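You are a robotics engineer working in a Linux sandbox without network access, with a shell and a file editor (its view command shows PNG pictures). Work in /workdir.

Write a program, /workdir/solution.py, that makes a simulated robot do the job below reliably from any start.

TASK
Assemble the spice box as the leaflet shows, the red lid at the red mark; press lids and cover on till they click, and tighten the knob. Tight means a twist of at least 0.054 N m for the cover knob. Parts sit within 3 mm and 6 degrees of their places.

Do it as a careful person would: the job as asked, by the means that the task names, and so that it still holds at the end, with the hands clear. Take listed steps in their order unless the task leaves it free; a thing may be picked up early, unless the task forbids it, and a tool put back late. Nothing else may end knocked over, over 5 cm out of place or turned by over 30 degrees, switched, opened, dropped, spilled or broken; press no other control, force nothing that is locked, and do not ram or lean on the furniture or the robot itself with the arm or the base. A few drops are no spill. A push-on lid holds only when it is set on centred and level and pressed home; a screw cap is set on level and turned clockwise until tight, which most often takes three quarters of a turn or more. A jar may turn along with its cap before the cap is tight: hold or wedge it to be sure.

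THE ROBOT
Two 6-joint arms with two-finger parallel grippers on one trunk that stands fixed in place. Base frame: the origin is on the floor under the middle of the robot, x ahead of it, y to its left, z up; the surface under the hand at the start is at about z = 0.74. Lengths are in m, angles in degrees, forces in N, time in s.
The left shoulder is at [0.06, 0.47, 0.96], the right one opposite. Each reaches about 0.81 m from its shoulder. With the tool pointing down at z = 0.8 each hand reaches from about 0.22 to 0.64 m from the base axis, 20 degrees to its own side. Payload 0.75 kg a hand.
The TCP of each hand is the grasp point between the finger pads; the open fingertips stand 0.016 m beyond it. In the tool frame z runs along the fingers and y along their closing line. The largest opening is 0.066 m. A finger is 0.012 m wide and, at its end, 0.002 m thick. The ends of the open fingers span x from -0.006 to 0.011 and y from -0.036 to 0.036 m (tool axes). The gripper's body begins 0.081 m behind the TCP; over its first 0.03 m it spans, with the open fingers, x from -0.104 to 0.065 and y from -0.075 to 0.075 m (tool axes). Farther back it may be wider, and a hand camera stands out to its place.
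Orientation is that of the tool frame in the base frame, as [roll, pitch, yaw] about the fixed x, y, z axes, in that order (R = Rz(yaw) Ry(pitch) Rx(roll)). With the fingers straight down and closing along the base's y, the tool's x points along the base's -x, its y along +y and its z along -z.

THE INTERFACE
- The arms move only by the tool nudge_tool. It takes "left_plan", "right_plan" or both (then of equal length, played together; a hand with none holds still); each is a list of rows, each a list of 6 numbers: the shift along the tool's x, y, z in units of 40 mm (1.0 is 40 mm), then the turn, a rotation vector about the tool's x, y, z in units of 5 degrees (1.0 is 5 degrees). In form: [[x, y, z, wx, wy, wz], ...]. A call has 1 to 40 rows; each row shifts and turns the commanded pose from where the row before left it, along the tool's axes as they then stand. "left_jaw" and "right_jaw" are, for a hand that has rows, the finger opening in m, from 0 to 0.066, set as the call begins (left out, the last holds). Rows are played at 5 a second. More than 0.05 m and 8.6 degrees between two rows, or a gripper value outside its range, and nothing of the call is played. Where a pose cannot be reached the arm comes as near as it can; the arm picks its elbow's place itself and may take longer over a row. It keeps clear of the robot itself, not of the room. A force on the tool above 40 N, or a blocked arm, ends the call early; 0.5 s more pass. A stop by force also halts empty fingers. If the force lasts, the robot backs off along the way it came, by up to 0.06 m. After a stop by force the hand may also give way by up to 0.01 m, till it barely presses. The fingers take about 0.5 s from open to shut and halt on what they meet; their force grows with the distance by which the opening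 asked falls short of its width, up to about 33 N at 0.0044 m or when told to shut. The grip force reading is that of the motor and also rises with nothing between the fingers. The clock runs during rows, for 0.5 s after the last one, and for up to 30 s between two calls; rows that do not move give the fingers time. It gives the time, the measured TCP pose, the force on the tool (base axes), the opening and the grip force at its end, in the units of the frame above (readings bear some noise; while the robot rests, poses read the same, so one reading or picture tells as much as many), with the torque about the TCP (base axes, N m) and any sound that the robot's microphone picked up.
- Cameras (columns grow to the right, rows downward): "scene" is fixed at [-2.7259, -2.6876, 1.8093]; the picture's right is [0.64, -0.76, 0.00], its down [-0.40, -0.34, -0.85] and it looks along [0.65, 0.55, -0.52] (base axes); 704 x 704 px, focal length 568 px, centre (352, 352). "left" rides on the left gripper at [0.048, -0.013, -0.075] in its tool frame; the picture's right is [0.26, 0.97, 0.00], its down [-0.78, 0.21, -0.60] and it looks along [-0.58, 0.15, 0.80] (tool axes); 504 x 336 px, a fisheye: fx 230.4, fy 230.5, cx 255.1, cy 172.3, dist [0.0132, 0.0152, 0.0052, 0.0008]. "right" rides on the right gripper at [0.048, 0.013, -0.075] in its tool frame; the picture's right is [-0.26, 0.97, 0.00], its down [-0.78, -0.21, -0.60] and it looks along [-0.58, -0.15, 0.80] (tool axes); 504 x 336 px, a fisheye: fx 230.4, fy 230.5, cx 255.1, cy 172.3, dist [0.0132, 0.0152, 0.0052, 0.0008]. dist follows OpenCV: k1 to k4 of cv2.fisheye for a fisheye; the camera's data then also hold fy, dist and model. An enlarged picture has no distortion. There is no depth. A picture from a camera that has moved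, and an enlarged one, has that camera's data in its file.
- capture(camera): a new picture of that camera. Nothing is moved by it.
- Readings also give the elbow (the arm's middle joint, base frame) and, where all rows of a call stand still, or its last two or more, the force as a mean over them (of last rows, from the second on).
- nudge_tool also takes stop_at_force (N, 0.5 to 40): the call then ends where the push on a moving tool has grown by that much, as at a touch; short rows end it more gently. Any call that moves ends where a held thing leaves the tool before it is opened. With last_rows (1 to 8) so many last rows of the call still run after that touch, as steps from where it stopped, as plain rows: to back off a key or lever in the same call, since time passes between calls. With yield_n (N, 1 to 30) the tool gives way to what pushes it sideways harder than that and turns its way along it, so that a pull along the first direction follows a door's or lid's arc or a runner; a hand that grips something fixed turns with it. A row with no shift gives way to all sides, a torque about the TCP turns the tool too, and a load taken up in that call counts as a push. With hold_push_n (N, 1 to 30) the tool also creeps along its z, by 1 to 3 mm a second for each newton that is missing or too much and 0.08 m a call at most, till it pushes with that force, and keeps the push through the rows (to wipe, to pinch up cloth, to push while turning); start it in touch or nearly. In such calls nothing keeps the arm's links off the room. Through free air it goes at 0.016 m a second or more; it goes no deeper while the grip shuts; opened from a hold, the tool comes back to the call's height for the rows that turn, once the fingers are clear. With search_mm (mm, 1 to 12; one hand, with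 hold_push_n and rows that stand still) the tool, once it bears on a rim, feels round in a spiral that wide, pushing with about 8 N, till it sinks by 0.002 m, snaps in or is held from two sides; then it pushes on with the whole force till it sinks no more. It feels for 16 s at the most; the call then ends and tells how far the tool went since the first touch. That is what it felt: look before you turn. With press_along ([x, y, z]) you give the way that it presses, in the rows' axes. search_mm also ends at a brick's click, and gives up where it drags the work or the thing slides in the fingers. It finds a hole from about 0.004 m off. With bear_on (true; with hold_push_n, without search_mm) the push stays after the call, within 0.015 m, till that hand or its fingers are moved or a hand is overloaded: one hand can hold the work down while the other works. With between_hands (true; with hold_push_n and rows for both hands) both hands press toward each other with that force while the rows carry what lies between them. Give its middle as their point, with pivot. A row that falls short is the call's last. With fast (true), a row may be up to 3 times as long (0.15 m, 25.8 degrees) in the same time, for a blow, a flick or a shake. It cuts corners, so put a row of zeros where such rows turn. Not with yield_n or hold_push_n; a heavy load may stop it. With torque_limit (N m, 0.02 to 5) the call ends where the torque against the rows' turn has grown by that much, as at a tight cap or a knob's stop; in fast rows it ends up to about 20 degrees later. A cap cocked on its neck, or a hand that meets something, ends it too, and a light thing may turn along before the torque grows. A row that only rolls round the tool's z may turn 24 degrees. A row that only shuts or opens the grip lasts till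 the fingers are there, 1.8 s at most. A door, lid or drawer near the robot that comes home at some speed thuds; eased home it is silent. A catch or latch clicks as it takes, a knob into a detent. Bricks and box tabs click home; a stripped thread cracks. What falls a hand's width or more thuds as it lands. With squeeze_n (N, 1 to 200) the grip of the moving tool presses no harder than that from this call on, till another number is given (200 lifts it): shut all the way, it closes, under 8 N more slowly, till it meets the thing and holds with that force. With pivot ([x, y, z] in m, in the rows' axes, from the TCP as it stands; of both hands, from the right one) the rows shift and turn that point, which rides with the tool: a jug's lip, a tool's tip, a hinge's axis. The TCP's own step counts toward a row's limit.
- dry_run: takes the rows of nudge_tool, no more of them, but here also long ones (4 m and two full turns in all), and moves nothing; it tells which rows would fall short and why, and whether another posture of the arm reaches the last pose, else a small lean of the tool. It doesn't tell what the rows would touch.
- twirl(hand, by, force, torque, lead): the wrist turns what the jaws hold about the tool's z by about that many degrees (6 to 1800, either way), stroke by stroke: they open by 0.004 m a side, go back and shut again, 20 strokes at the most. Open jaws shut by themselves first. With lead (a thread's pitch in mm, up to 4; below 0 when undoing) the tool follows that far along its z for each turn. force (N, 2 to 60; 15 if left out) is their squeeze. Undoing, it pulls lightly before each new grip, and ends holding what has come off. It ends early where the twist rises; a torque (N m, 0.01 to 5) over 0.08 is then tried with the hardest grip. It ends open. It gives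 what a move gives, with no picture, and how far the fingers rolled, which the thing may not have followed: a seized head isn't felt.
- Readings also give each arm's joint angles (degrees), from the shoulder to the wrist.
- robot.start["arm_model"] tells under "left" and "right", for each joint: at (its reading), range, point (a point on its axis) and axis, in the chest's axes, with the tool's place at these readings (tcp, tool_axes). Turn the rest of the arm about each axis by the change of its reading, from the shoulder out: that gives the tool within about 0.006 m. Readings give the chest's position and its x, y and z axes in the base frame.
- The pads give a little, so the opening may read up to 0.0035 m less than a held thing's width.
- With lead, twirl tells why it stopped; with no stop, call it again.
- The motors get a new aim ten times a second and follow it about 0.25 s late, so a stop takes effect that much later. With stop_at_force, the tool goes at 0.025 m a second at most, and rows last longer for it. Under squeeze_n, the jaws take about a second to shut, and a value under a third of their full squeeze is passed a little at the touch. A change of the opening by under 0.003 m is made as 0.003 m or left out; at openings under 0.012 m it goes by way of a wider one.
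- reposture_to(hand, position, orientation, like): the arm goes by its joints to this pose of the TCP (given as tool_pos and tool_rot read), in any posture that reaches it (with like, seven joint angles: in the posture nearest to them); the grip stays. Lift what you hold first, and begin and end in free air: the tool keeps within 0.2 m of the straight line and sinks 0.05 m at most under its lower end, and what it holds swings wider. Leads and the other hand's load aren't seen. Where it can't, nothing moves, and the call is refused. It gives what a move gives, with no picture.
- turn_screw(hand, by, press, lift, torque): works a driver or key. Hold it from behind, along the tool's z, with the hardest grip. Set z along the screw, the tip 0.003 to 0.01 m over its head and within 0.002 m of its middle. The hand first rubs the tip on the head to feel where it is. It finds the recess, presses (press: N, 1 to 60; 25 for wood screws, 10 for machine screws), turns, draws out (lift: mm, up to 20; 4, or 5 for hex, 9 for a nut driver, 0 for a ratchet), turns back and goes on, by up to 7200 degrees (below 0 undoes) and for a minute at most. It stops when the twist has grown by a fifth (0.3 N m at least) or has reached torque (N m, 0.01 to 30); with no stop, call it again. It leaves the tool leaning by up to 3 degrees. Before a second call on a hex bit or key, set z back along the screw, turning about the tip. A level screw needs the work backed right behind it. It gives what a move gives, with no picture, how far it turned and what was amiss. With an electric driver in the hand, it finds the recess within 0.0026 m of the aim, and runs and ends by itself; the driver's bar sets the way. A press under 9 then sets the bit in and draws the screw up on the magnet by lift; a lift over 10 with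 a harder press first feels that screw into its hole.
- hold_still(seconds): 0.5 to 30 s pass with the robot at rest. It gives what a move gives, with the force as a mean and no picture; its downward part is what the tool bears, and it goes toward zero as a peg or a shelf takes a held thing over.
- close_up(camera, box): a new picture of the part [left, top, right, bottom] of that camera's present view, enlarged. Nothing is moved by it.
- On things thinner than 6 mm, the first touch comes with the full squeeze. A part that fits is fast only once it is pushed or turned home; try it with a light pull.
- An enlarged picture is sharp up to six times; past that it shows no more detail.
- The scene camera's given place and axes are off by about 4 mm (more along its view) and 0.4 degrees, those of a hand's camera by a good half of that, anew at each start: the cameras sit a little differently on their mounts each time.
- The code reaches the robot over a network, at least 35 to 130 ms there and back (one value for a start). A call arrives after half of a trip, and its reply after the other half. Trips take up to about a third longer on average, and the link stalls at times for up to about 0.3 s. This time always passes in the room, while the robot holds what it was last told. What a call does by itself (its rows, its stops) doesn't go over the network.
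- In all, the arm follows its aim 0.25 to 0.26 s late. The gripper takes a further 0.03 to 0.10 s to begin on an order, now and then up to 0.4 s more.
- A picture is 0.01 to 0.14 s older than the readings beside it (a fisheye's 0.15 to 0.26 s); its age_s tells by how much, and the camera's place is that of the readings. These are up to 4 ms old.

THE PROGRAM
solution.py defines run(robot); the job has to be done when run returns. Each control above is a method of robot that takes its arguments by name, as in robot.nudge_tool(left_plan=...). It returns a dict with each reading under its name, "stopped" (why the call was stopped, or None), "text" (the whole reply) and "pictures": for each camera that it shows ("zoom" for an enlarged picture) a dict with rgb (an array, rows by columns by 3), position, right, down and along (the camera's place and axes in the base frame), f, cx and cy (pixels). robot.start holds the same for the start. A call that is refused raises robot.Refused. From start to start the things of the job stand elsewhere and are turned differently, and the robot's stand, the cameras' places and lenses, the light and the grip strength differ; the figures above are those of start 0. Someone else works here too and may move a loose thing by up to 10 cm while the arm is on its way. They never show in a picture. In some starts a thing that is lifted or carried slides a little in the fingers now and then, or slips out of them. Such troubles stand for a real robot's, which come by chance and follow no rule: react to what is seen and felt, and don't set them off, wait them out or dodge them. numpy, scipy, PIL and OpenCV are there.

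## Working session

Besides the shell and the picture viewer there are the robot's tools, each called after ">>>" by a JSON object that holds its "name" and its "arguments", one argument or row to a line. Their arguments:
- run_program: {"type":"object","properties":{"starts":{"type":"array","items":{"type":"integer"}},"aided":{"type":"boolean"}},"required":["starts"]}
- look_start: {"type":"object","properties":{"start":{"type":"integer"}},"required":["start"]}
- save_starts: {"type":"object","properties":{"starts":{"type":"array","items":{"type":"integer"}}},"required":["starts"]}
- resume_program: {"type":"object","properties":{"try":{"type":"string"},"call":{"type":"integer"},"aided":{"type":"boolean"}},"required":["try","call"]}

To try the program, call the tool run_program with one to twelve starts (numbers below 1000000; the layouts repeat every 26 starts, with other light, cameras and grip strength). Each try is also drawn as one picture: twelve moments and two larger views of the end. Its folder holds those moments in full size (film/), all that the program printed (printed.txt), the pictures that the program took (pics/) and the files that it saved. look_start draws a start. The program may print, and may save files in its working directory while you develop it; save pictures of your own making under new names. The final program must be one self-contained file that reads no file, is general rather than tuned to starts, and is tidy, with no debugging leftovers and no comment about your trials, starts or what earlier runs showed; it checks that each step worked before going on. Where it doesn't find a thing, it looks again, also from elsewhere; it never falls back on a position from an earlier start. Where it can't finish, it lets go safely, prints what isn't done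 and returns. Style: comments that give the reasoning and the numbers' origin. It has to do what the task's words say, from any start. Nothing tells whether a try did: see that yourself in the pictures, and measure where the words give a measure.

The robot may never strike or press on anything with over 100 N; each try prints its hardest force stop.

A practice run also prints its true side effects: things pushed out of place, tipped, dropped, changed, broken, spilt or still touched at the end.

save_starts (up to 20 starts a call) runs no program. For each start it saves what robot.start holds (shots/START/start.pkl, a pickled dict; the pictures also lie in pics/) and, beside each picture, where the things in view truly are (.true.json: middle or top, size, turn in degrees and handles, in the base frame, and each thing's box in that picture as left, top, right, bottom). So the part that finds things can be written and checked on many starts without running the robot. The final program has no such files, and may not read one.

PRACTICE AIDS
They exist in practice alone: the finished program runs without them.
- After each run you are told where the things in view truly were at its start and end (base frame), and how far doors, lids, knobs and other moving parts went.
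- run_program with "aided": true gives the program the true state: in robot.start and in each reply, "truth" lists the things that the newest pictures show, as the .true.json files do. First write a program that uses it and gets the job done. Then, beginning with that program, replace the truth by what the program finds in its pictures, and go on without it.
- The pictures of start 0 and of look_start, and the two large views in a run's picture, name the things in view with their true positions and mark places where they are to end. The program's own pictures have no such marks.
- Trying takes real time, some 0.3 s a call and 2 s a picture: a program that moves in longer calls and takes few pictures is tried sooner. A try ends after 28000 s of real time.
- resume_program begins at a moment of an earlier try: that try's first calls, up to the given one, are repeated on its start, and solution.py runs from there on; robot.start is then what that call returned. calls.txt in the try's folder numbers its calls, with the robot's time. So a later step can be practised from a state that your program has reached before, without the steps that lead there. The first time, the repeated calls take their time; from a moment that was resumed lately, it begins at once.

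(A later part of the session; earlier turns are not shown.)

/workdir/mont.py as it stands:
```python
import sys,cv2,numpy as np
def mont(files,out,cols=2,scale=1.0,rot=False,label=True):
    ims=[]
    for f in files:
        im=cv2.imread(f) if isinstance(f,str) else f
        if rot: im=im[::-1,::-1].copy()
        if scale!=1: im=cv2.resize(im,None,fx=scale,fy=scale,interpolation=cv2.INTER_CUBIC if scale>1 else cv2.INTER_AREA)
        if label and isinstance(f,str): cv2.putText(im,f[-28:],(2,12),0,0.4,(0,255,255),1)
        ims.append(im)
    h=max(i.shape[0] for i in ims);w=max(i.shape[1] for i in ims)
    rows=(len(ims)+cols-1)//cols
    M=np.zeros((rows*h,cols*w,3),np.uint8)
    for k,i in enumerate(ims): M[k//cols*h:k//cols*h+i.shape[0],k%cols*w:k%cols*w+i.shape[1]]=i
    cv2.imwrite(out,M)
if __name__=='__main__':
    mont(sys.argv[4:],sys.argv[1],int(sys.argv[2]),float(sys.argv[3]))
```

```bash
cd /workdir; ls -R runs/003_start1 | head -80; cat runs/003_start1/calls.txt | cut -c1-200; cut -c1-400 runs/003_start1/printed.txt
```

```text
runs/003_start1:
calls.txt
film
film.png
pics
printed.txt
solution.py

runs/003_start1/film:
00_0s.png
01_0s.png
02_7s.png
03_7s.png
04_7s.png
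05_7s.png
06_9s.png
07_9s.png
08_9s.png
09_9s.png
10_13s.png
11_13s.png

runs/003_start1/pics:
000_left.json
000_left.png
000_right.json
000_right.png
000_scene.json
000_scene.png
002_right.json
002_right.png
003_zoom.json
003_zoom.png
005_right.json
005_right.png
006_zoom.json
006_zoom.png
009_right.json
009_right.png
010_zoom.json
010_zoom.png
012_right.json
012_right.png
013_zoom.json
013_zoom.png
014_scene.json
014_scene.png
016_right.json
016_right.png
1 1.8 s nudge_tool
2 1.9 s capture
3 1.9 s close_up
4 3.7 s nudge_tool
5 3.8 s capture
6 3.9 s close_up
7 6.5 s nudge_tool
8 6.6 s capture
9 6.7 s close_up
10 8.7 s nudge_tool
11 8.8 s capture
12 8.8 s close_up
13 8.9 s capture
14 10.2 s nudge_tool
15 10.2 s capture
16 12.8 s hold_still
[{'name': 'spice tin', 'centre': [0.391, 0.001, 0.756], 'size': [0.211, 0.211, 0.032], 'yaw': -88.0, 'tilt': 0, 'foot_top_z': [0.74, 0.772]}, {'name': 'spice cup', 'centre': [0.353, 0.209, 0.762], 'size': [0.049, 0.049, 0.045], 'yaw': 95.0, 'tilt': 0, 'foot_top_z': [0.74, 0.785]}, {'name': 'spice cup', 'centre': [0.371, 0.295, 0.762], 'size': [0.049, 0.049, 0.045], 'yaw': -122.0, 'tilt': 0, 'foot_
go [ 0.48  -0.029  0.92 ] err [-4.3  3.2  6.4] [0.7 0.2 0.4] None []
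clock: 1.8
left_tool_pos: [0.4394, 0.3415, 0.9868]
left_tool_rot: [179.7, -1.3, 179.9]
left_force: [-1.4, 0.5, -0.5]
left_wrist_torque: [0.03, -0.05, 0.01]
left_gripper_width: 0.066
left_grasp_force: 0.0
left_joint angles: [18.7, 10.0, 0.0, 91.2, 0.1, 80.1, 18.5]
left_elbow: [0.1649, 0.4352, 1.245]
right_tool_pos: [0.4757, -0.0258, 0.9264]
right_tool_rot: [179.2, 29.8, -180.0]
right_force: [-0.6, -0.3, 1.1]
right_wrist_torque: [-0.03, 0.02, 0.0]
right_gripper_width: 0.066
right_grasp_force: 0.0
right_joint angles: [54.4, 42.3, 0.0, 55.7, -25.8, 65.2, 61.5]
right_elbow: [0.203, -0.2701, 1.1421]
right joints allow a turn about the tool's z of: [110.0, -230.0]
chest position: [-0.0001, -0.0001, 0.96]
chest axes: [[1.0, 0.0, 0.0], [0.0, 1.0, 0.0], [0.0, 0.0, 1.0]]
dict_keys(['stopped', 'text', 'clock', 'left_tool_pos', 'left_tool_rot', 'left_force', 'left_wrist_torque', 'left_gripper_width', 'left_grasp_force', 'left_joint angles', 'left_elbow', 'right_tool_pos', 'right_tool_rot', 'right_force', 'right_wrist_torque', 'right_gripper_width', 'right_grasp_force', 'right_joint angles', 'right_elbow', "right joints allow a turn about the tool's z of", 'chest pos
1.46 times; it has an f, cx and cy of its own
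{'position': array([ 0.3974, -0.014 ,  0.9677]), 'right': array([0.212 , 0.9673, 0.1392]), 'down': array([ 0.3748, -0.212 ,  0.9026]), 'along': array([ 0.9026, -0.1391, -0.4075]), 'f': 337.1, 'cx': 228.3, 'cy': 257.3, 'age_s': 0.211, 'rgb': (504, 504, 3)}
go [0.411 0.001 0.9  ] err [16.5 -6.1  9.6] [  0.6 -12.1  -0.2] None []
go [ 0.375 -0.245  0.88 ] err [23.3 -6.8 -2.2] [  0.5 -10.8  -0.2] None []
go [ 0.56 -0.2   0.84] err [25.8 -8.8 34.2] [  0.6 -10.7   0.1] None []
go [ 0.56 -0.2   0.84] err [29.  -7.5 34.7] [  0.9 -11.3   0.2] None []
clock: 10.2
left_tool_pos: [0.4396, 0.3414, 0.987]
left_tool_rot: [179.7, -1.3, 179.9]
left_force: [-0.9, -0.3, -0.3]
left_mean force: [-0.75, -0.02, -0.05]
left_wrist_torque: [0.0, -0.01, 0.0]
left_gripper_width: 0.066
left_grasp_force: 0.1
left_joint angles: [18.7, 10.1, 0.0, 91.1, 0.1, 80.1, 18.5]
left_elbow: [0.1651, 0.4339, 1.245]
right_tool_pos: [0.589, -0.2075, 0.8747]
right_tool_rot: [179.1, 21.3, -180.0]
right_force: [1.3, 1.6, 1.1]
right_mean force: [-2.19, -1.05, 0.33]
right_wrist_torque: [0.04, 0.05, -0.03]
right_gripper_width: 0.0
right_grasp_force: 25.6
right_joint angles: [29.6, 40.1, 0.0, 67.4, -11.9, 53.9, 34.8]
right_elbow: [0.268, -0.352, 1.151]
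right joints allow a turn about the tool's z of: [140.0, -210.0]
chest position: [-0.0001, -0.0001, 0.96]
chest axes: [[1.0, 0.0, 0.0], [0.0, 1.0, 0.0], [0.0, 0.0, 1.0]]
clock: 12.8
left_tool_pos: [0.4397, 0.3414, 0.987]
left_tool_rot: [179.7, -1.3, 179.9]
left_force: [0.4, 0.6, -0.2]
left_mean force: [-0.58, -0.09, -0.3]
left_wrist_torque: [0.03, -0.03, 0.05]
left_gripper_width: 0.066
left_grasp_force: 0.1
left_joint angles: [18.6, 10.1, 0.0, 91.1, 0.1, 80.2, 18.4]
left_elbow: [0.1651, 0.4339, 1.245]
right_tool_pos: [0.5889, -0.2078, 0.8742]
right_tool_rot: [179.2, 21.3, -180.0]
right_force: [0.9, 1.1, 0.7]
right_mean force: [1.12, 0.78, 1.03]
right_wrist_torque: [-0.02, 0.06, -0.01]
right_gripper_width: 0.0
right_grasp_force: 25.5
right_joint angles: [29.6, 40.1, 0.0, 67.5, -11.9, 53.9, 34.8]
right_elbow: [0.268, -0.352, 1.151]
chest position: [-0.0001, -0.0001, 0.96]
chest axes: [[1.0, 0.0, 0.0], [0.0, 1.0, 0.0], [0.0, 0.0, 1.0]]
[{'name': 'spice tin', 'centre': [0.391, 0.001, 0.756], 'size': [0.211, 0.211, 0.032], 'yaw': -88.0, 'tilt': 0, 'foot_top_z': [0.74, 0.772]}, {'name': 'spice cup', 'centre': [0.353, 0.209, 0.762], 'size': [0.049, 0.049, 0.045], 'yaw': 95.0, 'tilt': 0, 'foot_top_z': [0.74, 0.785]}, {'name': 'spice cup', 'centre': [0.371, 0.295, 0.762], 'size': [0.049, 0.049, 0.045], 'yaw': -122.0, 'tilt': 0, 'foot_
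```

View /workdir/runs/003_start1/film.png

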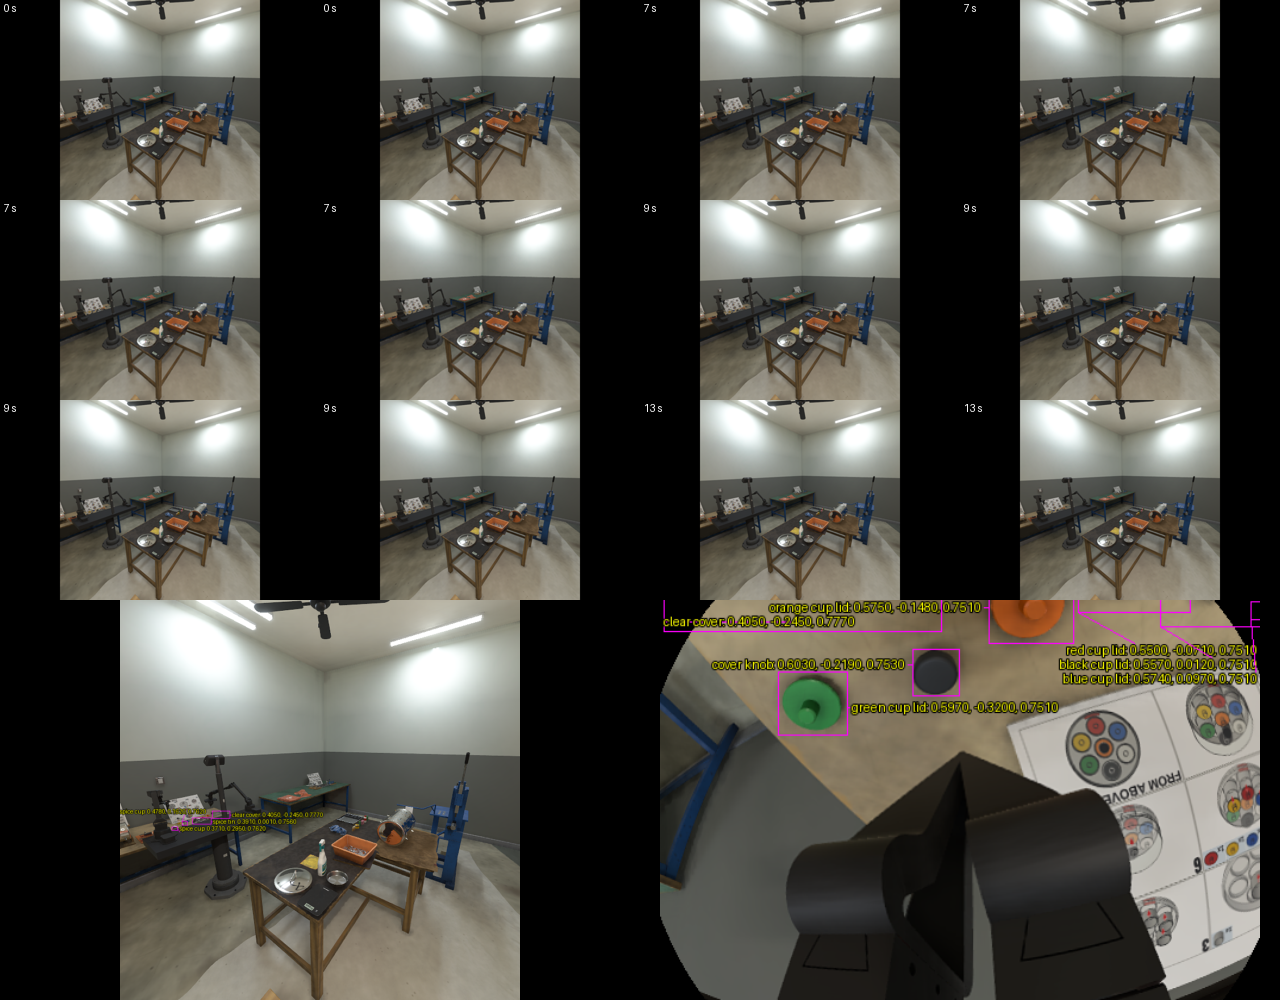

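```bash
cd /workdir; python3 -c "
from mont import mont
p='runs/003_start1/pics/'
mont([p+'003_zoom.png'],'v/a.png',1,2,True)
mont([p+x+'.png' for x in ['005_right','006_zoom','009_right','010_zoom','012_right','013_zoom']],'v/b.png',2,1.3,True)
"
```

```text
(no output)
```

View /workdir/v/a.png

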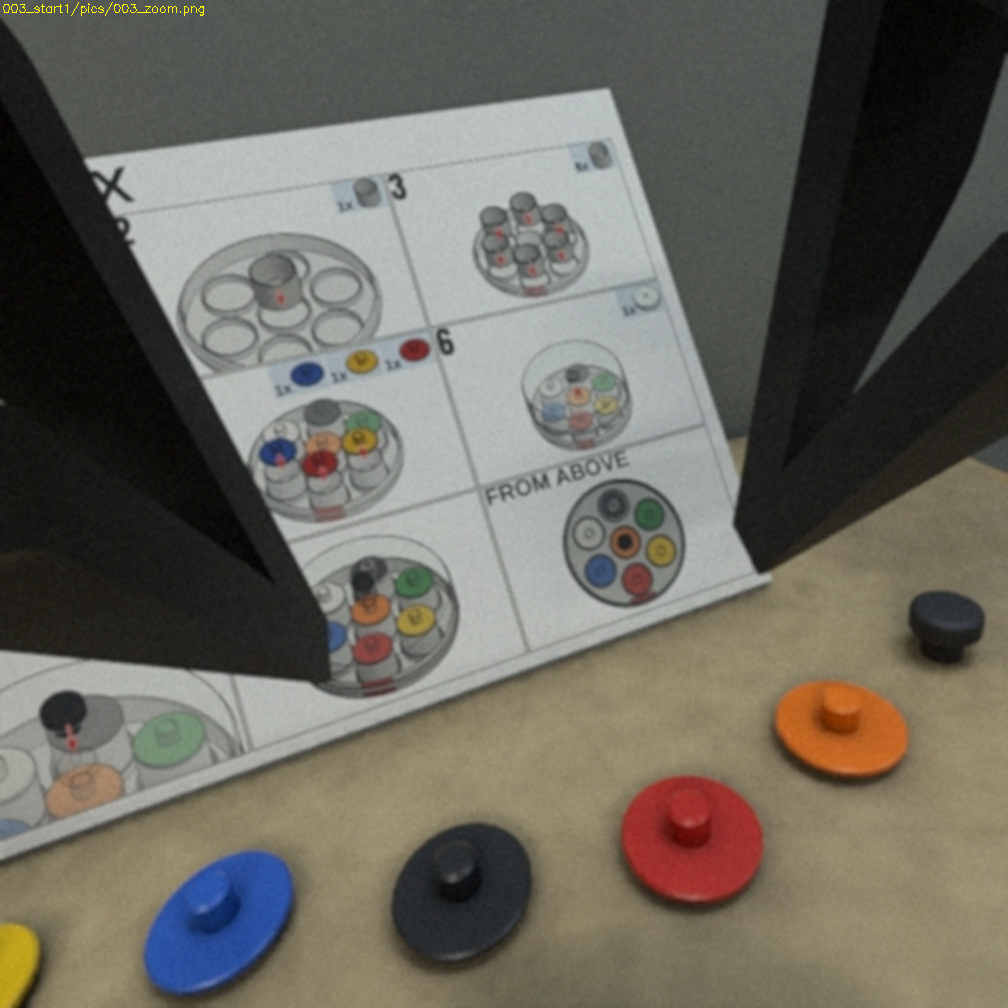

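View /workdir/v/b.png

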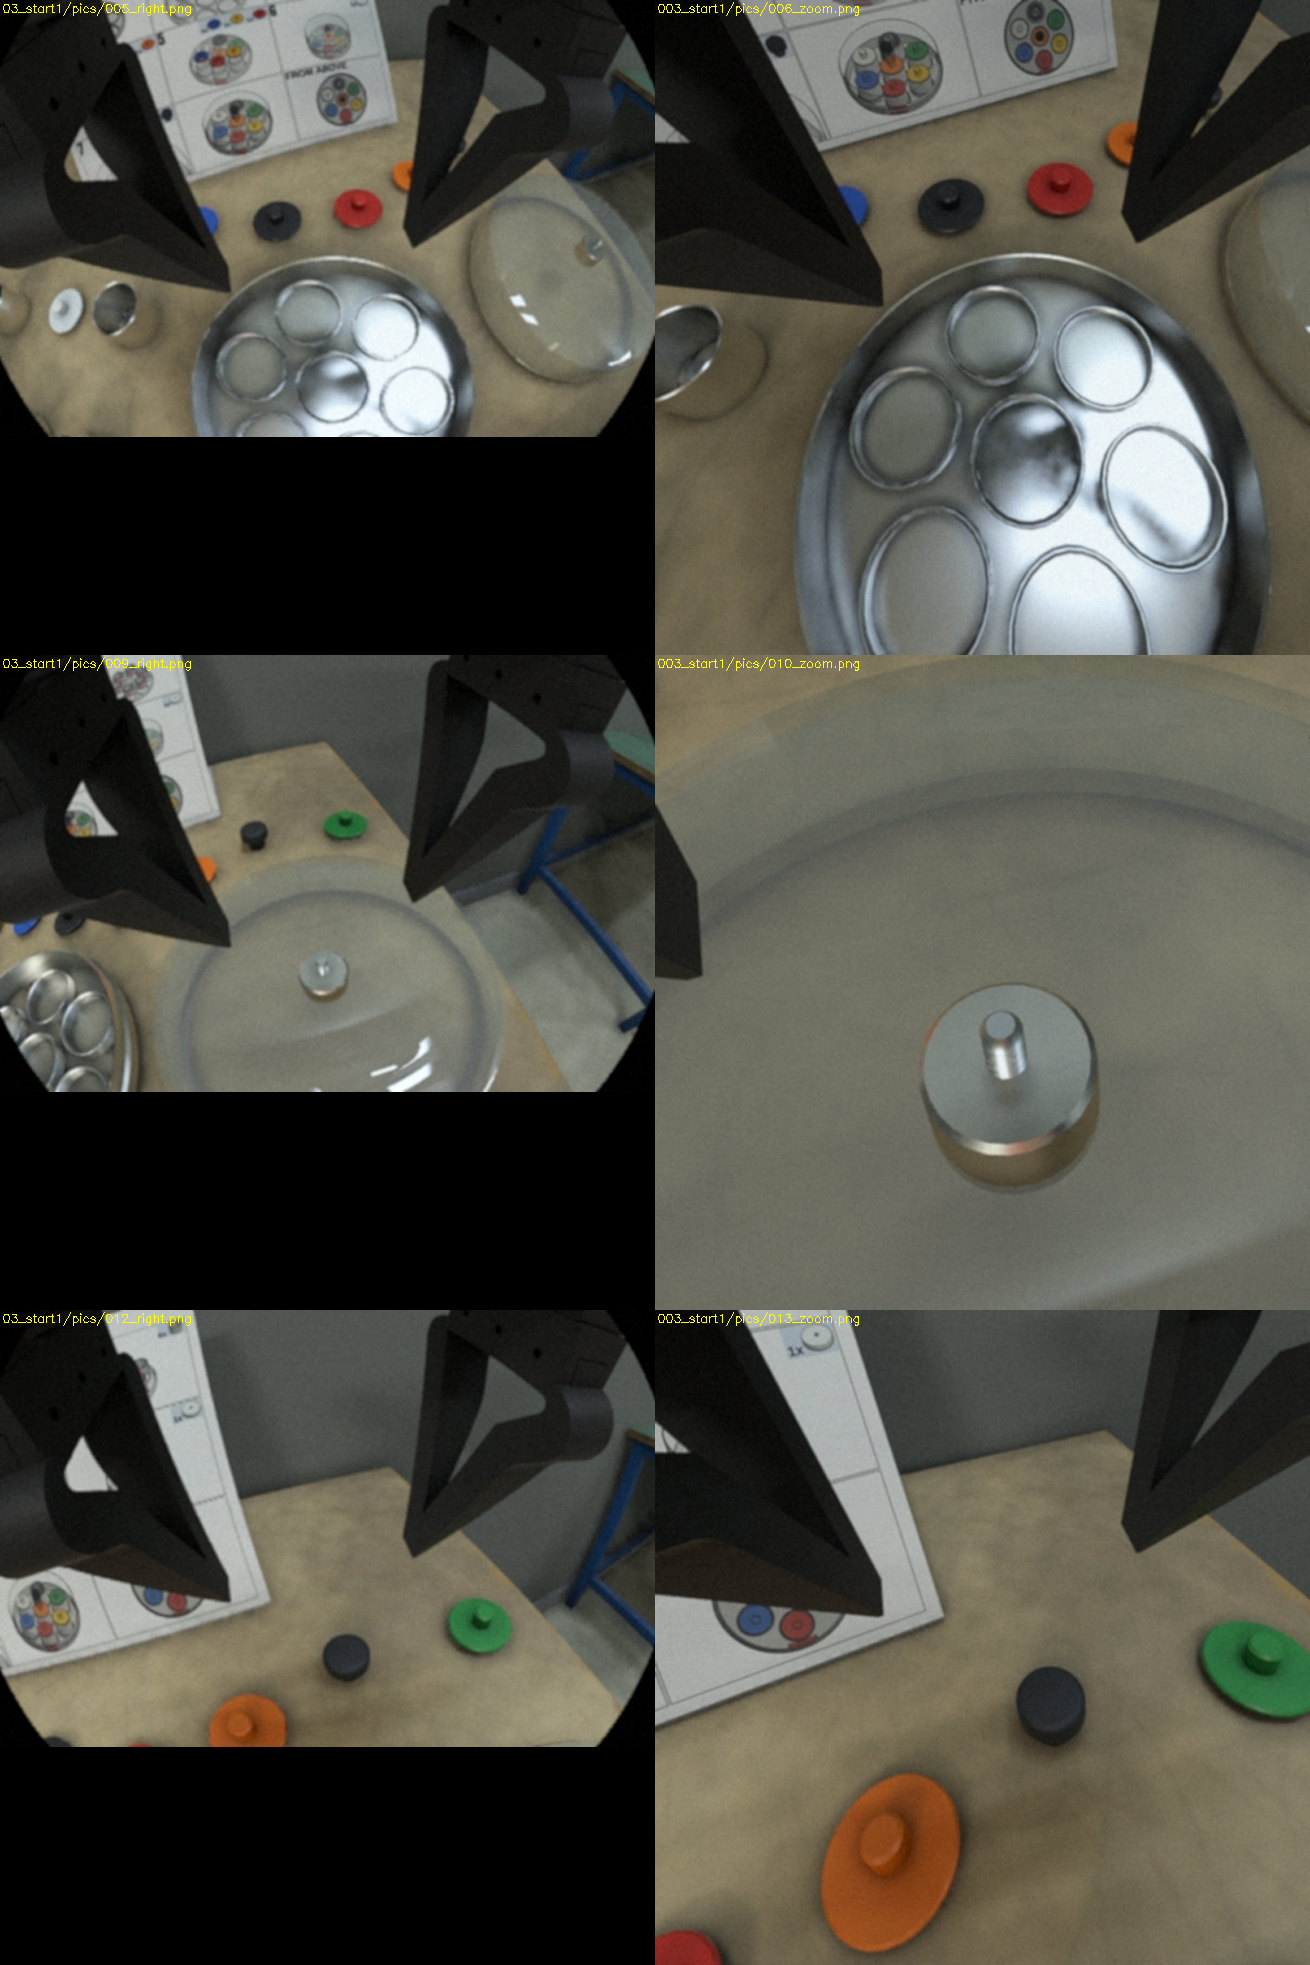

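```bash
cd /workdir; cat > logw.py <<'E'

# ---- development wrapper: logs every call ----
import pickle as _pk, re as _re
class _Log:
    def __init__(s, robot):
        s._r = robot; s.start = robot.start; s.Refused = robot.Refused; s.log = []; s.n = 0
        s._add('start', {}, robot.start)
    def _add(s, name, k, r):
        d = {a: b for a, b in r.items() if a != 'pictures'}
        d['pictures'] = {c: {a: b for a, b in p.items() if a != 'rgb'} for c, p in r.get('pictures', {}).items()}
        for c, p in r.get('pictures', {}).items():
            if name != 'start' or c != 'scene':
                d['pictures'][c]['png'] = cv2.imencode('.jpg', p['rgb'][:, :, ::-1], [1, 97])[1]
                p['n'] = s.n
        s.log.append((name, k, d))
    def __getattr__(s, name):
        f = getattr(s._r, name)
        def g(**k):
            r = f(**k); s.n += 1
            s._add(name, k, r)
            ex = [l for l in r['text'].split('\n') if not _re.match(r'(clock|left_|right_|chest|\w+ joints allow|[\d.]+ times|picture)', l) and l.strip()]
            if ex or r.get('stopped'): print('   #%d %s:' % (s.n, name), r.get('stopped'), '|', ' / '.join(ex)[:600])
            return r
        return g
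_run = run
def run(robot):
    L = _Log(robot)
    try: _run(L)
    finally: _pk.dump(L.log, open('log.pkl', 'wb'))
E
cat > exp1.py <<'E'
import numpy as np, cv2
from scipy.spatial.transform import Rotation as Rot
np.set_printoptions(suppress=True,linewidth=150)
def pose(r,h):
    return np.array(r[h+'_tool_pos']), Rot.from_euler('xyz',r[h+'_tool_rot'],degrees=True).as_matrix()
DOWN=np.diag([-1.,1,-1])
SH={'left':np.array([.06,.47,.96]),'right':np.array([.06,-.47,.96])}
class A:
    def __init__(s,robot,h):
        s.robot=robot;s.h=h;s.p,s.R=pose(robot.start,h);s.r=robot.start
    def go(s,p,R,still=0,step=0.03,**k):
        p=np.array(p,float)
        rv=Rot.from_matrix(s.R.T@R).as_rotvec()
        n=int(max(1,np.ceil(np.linalg.norm(p-s.p)/step),np.ceil(np.degrees(np.linalg.norm(rv))/6)))
        rows=[];Rc=s.R
        for i in range(n):
            rows.append([*(Rc.T@(p-s.p)/n/0.04),*(np.degrees(rv)/n/5)])
            Rc=Rc@Rot.from_rotvec(rv/n).as_matrix()
        rows+=[[0]*6]*still
        r=s.robot.nudge_tool(**{s.h+'_plan':[[float(x) for x in q] for q in rows]},**k)
        s.p,s.R=p,R;s.r=r
        pp,RR=pose(r,s.h)
        print(s.h,'go',np.round(p,4),'err',np.round((pp-p)*1000,1),np.round(Rot.from_matrix(RR@R.T).as_rotvec(degrees=True),1),r[s.h+'_force'],r[s.h+'_joint angles'])
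        return r
    def ori(s,p,tilt,dyaw=0):
        d=np.array(p)-SH[s.h]
        return RR(np.degrees(np.arctan2(d[1],d[0]))+dyaw,-tilt)
def RR(yaw=0,pitch=0,roll=0):
    return Rot.from_euler('xyz',[roll,pitch,yaw],degrees=True).as_matrix()@DOWN
E
cat > e.py <<'E'
def run(robot):
    T={t['name']:t for t in robot.start['truth']}
    R=A(robot,'right');L=A(robot,'left')
    tin=np.array(T['spice tin']['centre'])
    for a in (R,L):
        u=tin-SH[a.h];u[2]=0;u/=np.linalg.norm(u);v=np.array([-u[1],u[0],0])
        for (du,dv,z,tilt,dy) in [(0,0,.96,0,0),(-.04,0,.92,0,0),(-.04,0,.86,0,0),(-.02,0,.82,0,0),(0,0,.86,15,0),(0.05,0,.86,25,0),(0.06,0.05,.83,30,0),(0.06,-0.05,.83,30,0),(0,0,.83,30,0),(-.04,0,.88,0,30),(-.04,0,.88,0,-30),(-.04,0,.88,0,-60),(-.04,0,.86,0,0)]:
            p=tin+du*u+dv*v;p[2]=z
            a.go(p,a.ori(p,tilt,dy),still=3)
            robot.capture(camera=a.h)
        if a is R:
            p=a.p.copy();Rr=a.R
            for ax in (u,v,np.array([0,0,1.])):
                for k in (1,2,3,4,3,2,1,0,-1,-2,0):
                    a.go(p+ax*k*0.001,Rr)
        p=SH[a.h]+[.3,0,0];a.go(p,RR())
E
cat exp1.py e.py logw.py > solution.py
```

```text
(no output)
```

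>>> {"name": "run_program", "arguments": {
  "starts": [0,1,7]
}}

```text
start 0: the program crashed; ended at 0 s after 0 calls; force stops 0; side effects: none; picture: runs/004_start0/film.png
truly, at the start (base frame, m): spice tin middle [0.406, 0.014, 0.756], turned -91.0 degrees; spice cup middle [0.331, 0.172, 0.762], turned 104.0 degrees; spice cup middle [0.476, 0.222, 0.762], turned 6.0 degrees; spice cup middle [0.561, 0.364, 0.762], turned -8.0 degrees; spice cup middle [0.244, 0.273, 0.762], turned -89.0 degrees; spice cup middle [0.244, 0.171, 0.762], turned 20.0 degrees; spice cup middle [0.326, 0.284, 0.762], turned 157.0 degrees; spice cup middle [0.454, 0.296, 0.762], turned 158.0 degrees; red cup lid middle [0.594, -0.09, 0.751], turned -41.0 degrees; yellow cup lid middle [0.558, 0.164, 0.751], turned -93.0 degrees; green cup lid middle [0.624, -0.289, 0.751], turned -92.0 degrees; black cup lid middle [0.557, -0.007, 0.751], turned -91.0 degrees; white cup lid middle [0.575, 0.282, 0.751], turned -89.0 degrees; blue cup lid middle [0.596, 0.088, 0.751], turned -79.0 degrees; orange cup lid middle [0.575, -0.182, 0.751], turned -147.0 degrees; clear cover middle [0.386, -0.227, 0.777], turned -86.0 degrees
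truly, at the end (base frame, m): spice tin middle [0.406, 0.014, 0.756], turned -91.0 degrees; spice cup middle [0.331, 0.172, 0.762], turned 104.0 degrees; spice cup middle [0.476, 0.222, 0.762], turned 6.0 degrees; spice cup middle [0.561, 0.364, 0.762], turned -8.0 degrees; spice cup middle [0.244, 0.273, 0.762], turned -89.0 degrees; spice cup middle [0.244, 0.171, 0.762], turned 20.0 degrees; spice cup middle [0.326, 0.284, 0.762], turned 157.0 degrees; spice cup middle [0.454, 0.296, 0.762], turned 158.0 degrees; red cup lid middle [0.594, -0.09, 0.751], turned -41.0 degrees; yellow cup lid middle [0.558, 0.164, 0.751], turned -93.0 degrees; green cup lid middle [0.624, -0.289, 0.751], turned -92.0 degrees; black cup lid middle [0.557, -0.007, 0.751], turned -91.0 degrees; white cup lid middle [0.575, 0.282, 0.751], turned -89.0 degrees; blue cup lid middle [0.596, 0.088, 0.751], turned -79.0 degrees; orange cup lid middle [0.575, -0.182, 0.751], turned -147.0 degrees; clear cover middle [0.386, -0.227, 0.777], turned -86.0 degrees
Traceback (most recent call last):
  File "solution.py", line 73, in run
    try: _run(L)
         ~~~~^^^
  File "solution.py", line 31, in run
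    T={t['name']:t for t in robot.start['truth']}
                            ~~~~~~~~~~~^^^^^^^^^
KeyError: 'truth'

start 1: the program crashed; ended at 0 s after 0 calls; force stops 0; side effects: none; picture: runs/004_start1/film.png
truly, at the start (base frame, m): spice tin middle [0.391, 0.001, 0.756], turned -88.0 degrees; spice cup middle [0.353, 0.209, 0.762], turned 95.0 degrees; spice cup middle [0.371, 0.295, 0.762], turned -122.0 degrees; spice cup middle [0.509, 0.354, 0.762], turned -157.0 degrees; spice cup middle [0.276, 0.264, 0.762], turned -107.0 degrees; spice cup middle [0.423, 0.383, 0.762], turned -57.0 degrees; spice cup middle [0.613, 0.34, 0.762], turned 67.0 degrees; spice cup middle [0.478, 0.162, 0.762], turned 47.0 degrees; red cup lid middle [0.55, -0.071, 0.751], turned 81.0 degrees; black cup lid middle [0.557, 0.012, 0.751], turned -12.0 degrees; white cup lid middle [0.504, 0.26, 0.751], turned -9.0 degrees; blue cup lid middle [0.574, 0.097, 0.751], turned -71.0 degrees; orange cup lid middle [0.575, -0.148, 0.751], turned -95.0 degrees; clear cover middle [0.405, -0.245, 0.777], turned -91.0 degrees; cover knob middle [0.603, -0.219, 0.753], turned 67.0 degrees; drum handle middle [0.395, 0.52, 0.778], turned -90.0 degrees
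truly, at the end (base frame, m): spice tin middle [0.391, 0.001, 0.756], turned -88.0 degrees; spice cup middle [0.353, 0.209, 0.762], turned 95.0 degrees; spice cup middle [0.371, 0.295, 0.762], turned -122.0 degrees; spice cup middle [0.509, 0.354, 0.762], turned -157.0 degrees; spice cup middle [0.276, 0.264, 0.762], turned -107.0 degrees; spice cup middle [0.423, 0.383, 0.762], turned -57.0 degrees; spice cup middle [0.613, 0.34, 0.762], turned 67.0 degrees; spice cup middle [0.478, 0.162, 0.762], turned 47.0 degrees; red cup lid middle [0.55, -0.071, 0.751], turned 81.0 degrees; black cup lid middle [0.557, 0.012, 0.751], turned -12.0 degrees; white cup lid middle [0.504, 0.26, 0.751], turned -9.0 degrees; blue cup lid middle [0.574, 0.097, 0.751], turned -71.0 degrees; orange cup lid middle [0.575, -0.148, 0.751], turned -95.0 degrees; clear cover middle [0.405, -0.245, 0.777], turned -91.0 degrees; cover knob middle [0.603, -0.219, 0.753], turned 67.0 degrees; drum handle middle [0.395, 0.52, 0.778], turned -90.0 degrees
Traceback (most recent call last):
  File "solution.py", line 73, in run
    try: _run(L)
         ~~~~^^^
  File "solution.py", line 31, in run
    T={t['name']:t for t in robot.start['truth']}
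                            ~~~~~~~~~~~^^^^^^^^^
KeyError: 'truth'

start 7: the program crashed; ended at 0 s after 0 calls; force stops 0; side effects: none; picture: runs/004_start7/film.png
truly, at the start (base frame, m): spice tin middle [0.388, 0.009, 0.756], turned -97.0 degrees; spice cup middle [0.312, 0.187, 0.762], turned 71.0 degrees; spice cup middle [0.41, 0.297, 0.762], turned -75.0 degrees; spice cup middle [0.495, 0.183, 0.762], turned -35.0 degrees; spice cup middle [0.393, 0.174, 0.762], turned -80.0 degrees; spice cup middle [0.309, 0.39, 0.762], turned -92.0 degrees; spice cup middle [0.68, 0.265, 0.762], turned -150.0 degrees; spice cup middle [0.433, 0.383, 0.762], turned 161.0 degrees; red cup lid middle [0.56, -0.075, 0.751], turned -81.0 degrees; yellow cup lid middle [0.585, 0.183, 0.751], turned -37.0 degrees; green cup lid middle [0.616, -0.276, 0.751], turned -177.0 degrees; black cup lid middle [0.576, 0.012, 0.751], turned 31.0 degrees; white cup lid middle [0.537, 0.33, 0.751], turned -167.0 degrees; blue cup lid middle [0.587, 0.099, 0.751], turned -97.0 degrees; orange cup lid middle [0.56, -0.175, 0.751], turned -177.0 degrees; clear cover middle [0.401, -0.234, 0.777], turned -89.0 degrees
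truly, at the end (base frame, m): spice tin middle [0.388, 0.009, 0.756], turned -97.0 degrees; spice cup middle [0.312, 0.187, 0.762], turned 71.0 degrees; spice cup middle [0.41, 0.297, 0.762], turned -75.0 degrees; spice cup middle [0.495, 0.183, 0.762], turned -35.0 degrees; spice cup middle [0.393, 0.174, 0.762], turned -80.0 degrees; spice cup middle [0.309, 0.39, 0.762], turned -92.0 degrees; spice cup middle [0.68, 0.265, 0.762], turned -150.0 degrees; spice cup middle [0.433, 0.383, 0.762], turned 161.0 degrees; red cup lid middle [0.56, -0.075, 0.751], turned -81.0 degrees; yellow cup lid middle [0.585, 0.183, 0.751], turned -37.0 degrees; green cup lid middle [0.616, -0.276, 0.751], turned -177.0 degrees; black cup lid middle [0.576, 0.012, 0.751], turned 31.0 degrees; white cup lid middle [0.537, 0.33, 0.751], turned -167.0 degrees; blue cup lid middle [0.587, 0.099, 0.751], turned -97.0 degrees; orange cup lid middle [0.56, -0.175, 0.751], turned -177.0 degrees; clear cover middle [0.401, -0.234, 0.777], turned -89.0 degrees
Traceback (most recent call last):
  File "solution.py", line 73, in run
    try: _run(L)
         ~~~~^^^
  File "solution.py", line 31, in run
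    T={t['name']:t for t in robot.start['truth']}
                            ~~~~~~~~~~~^^^^^^^^^
KeyError: 'truth'
```

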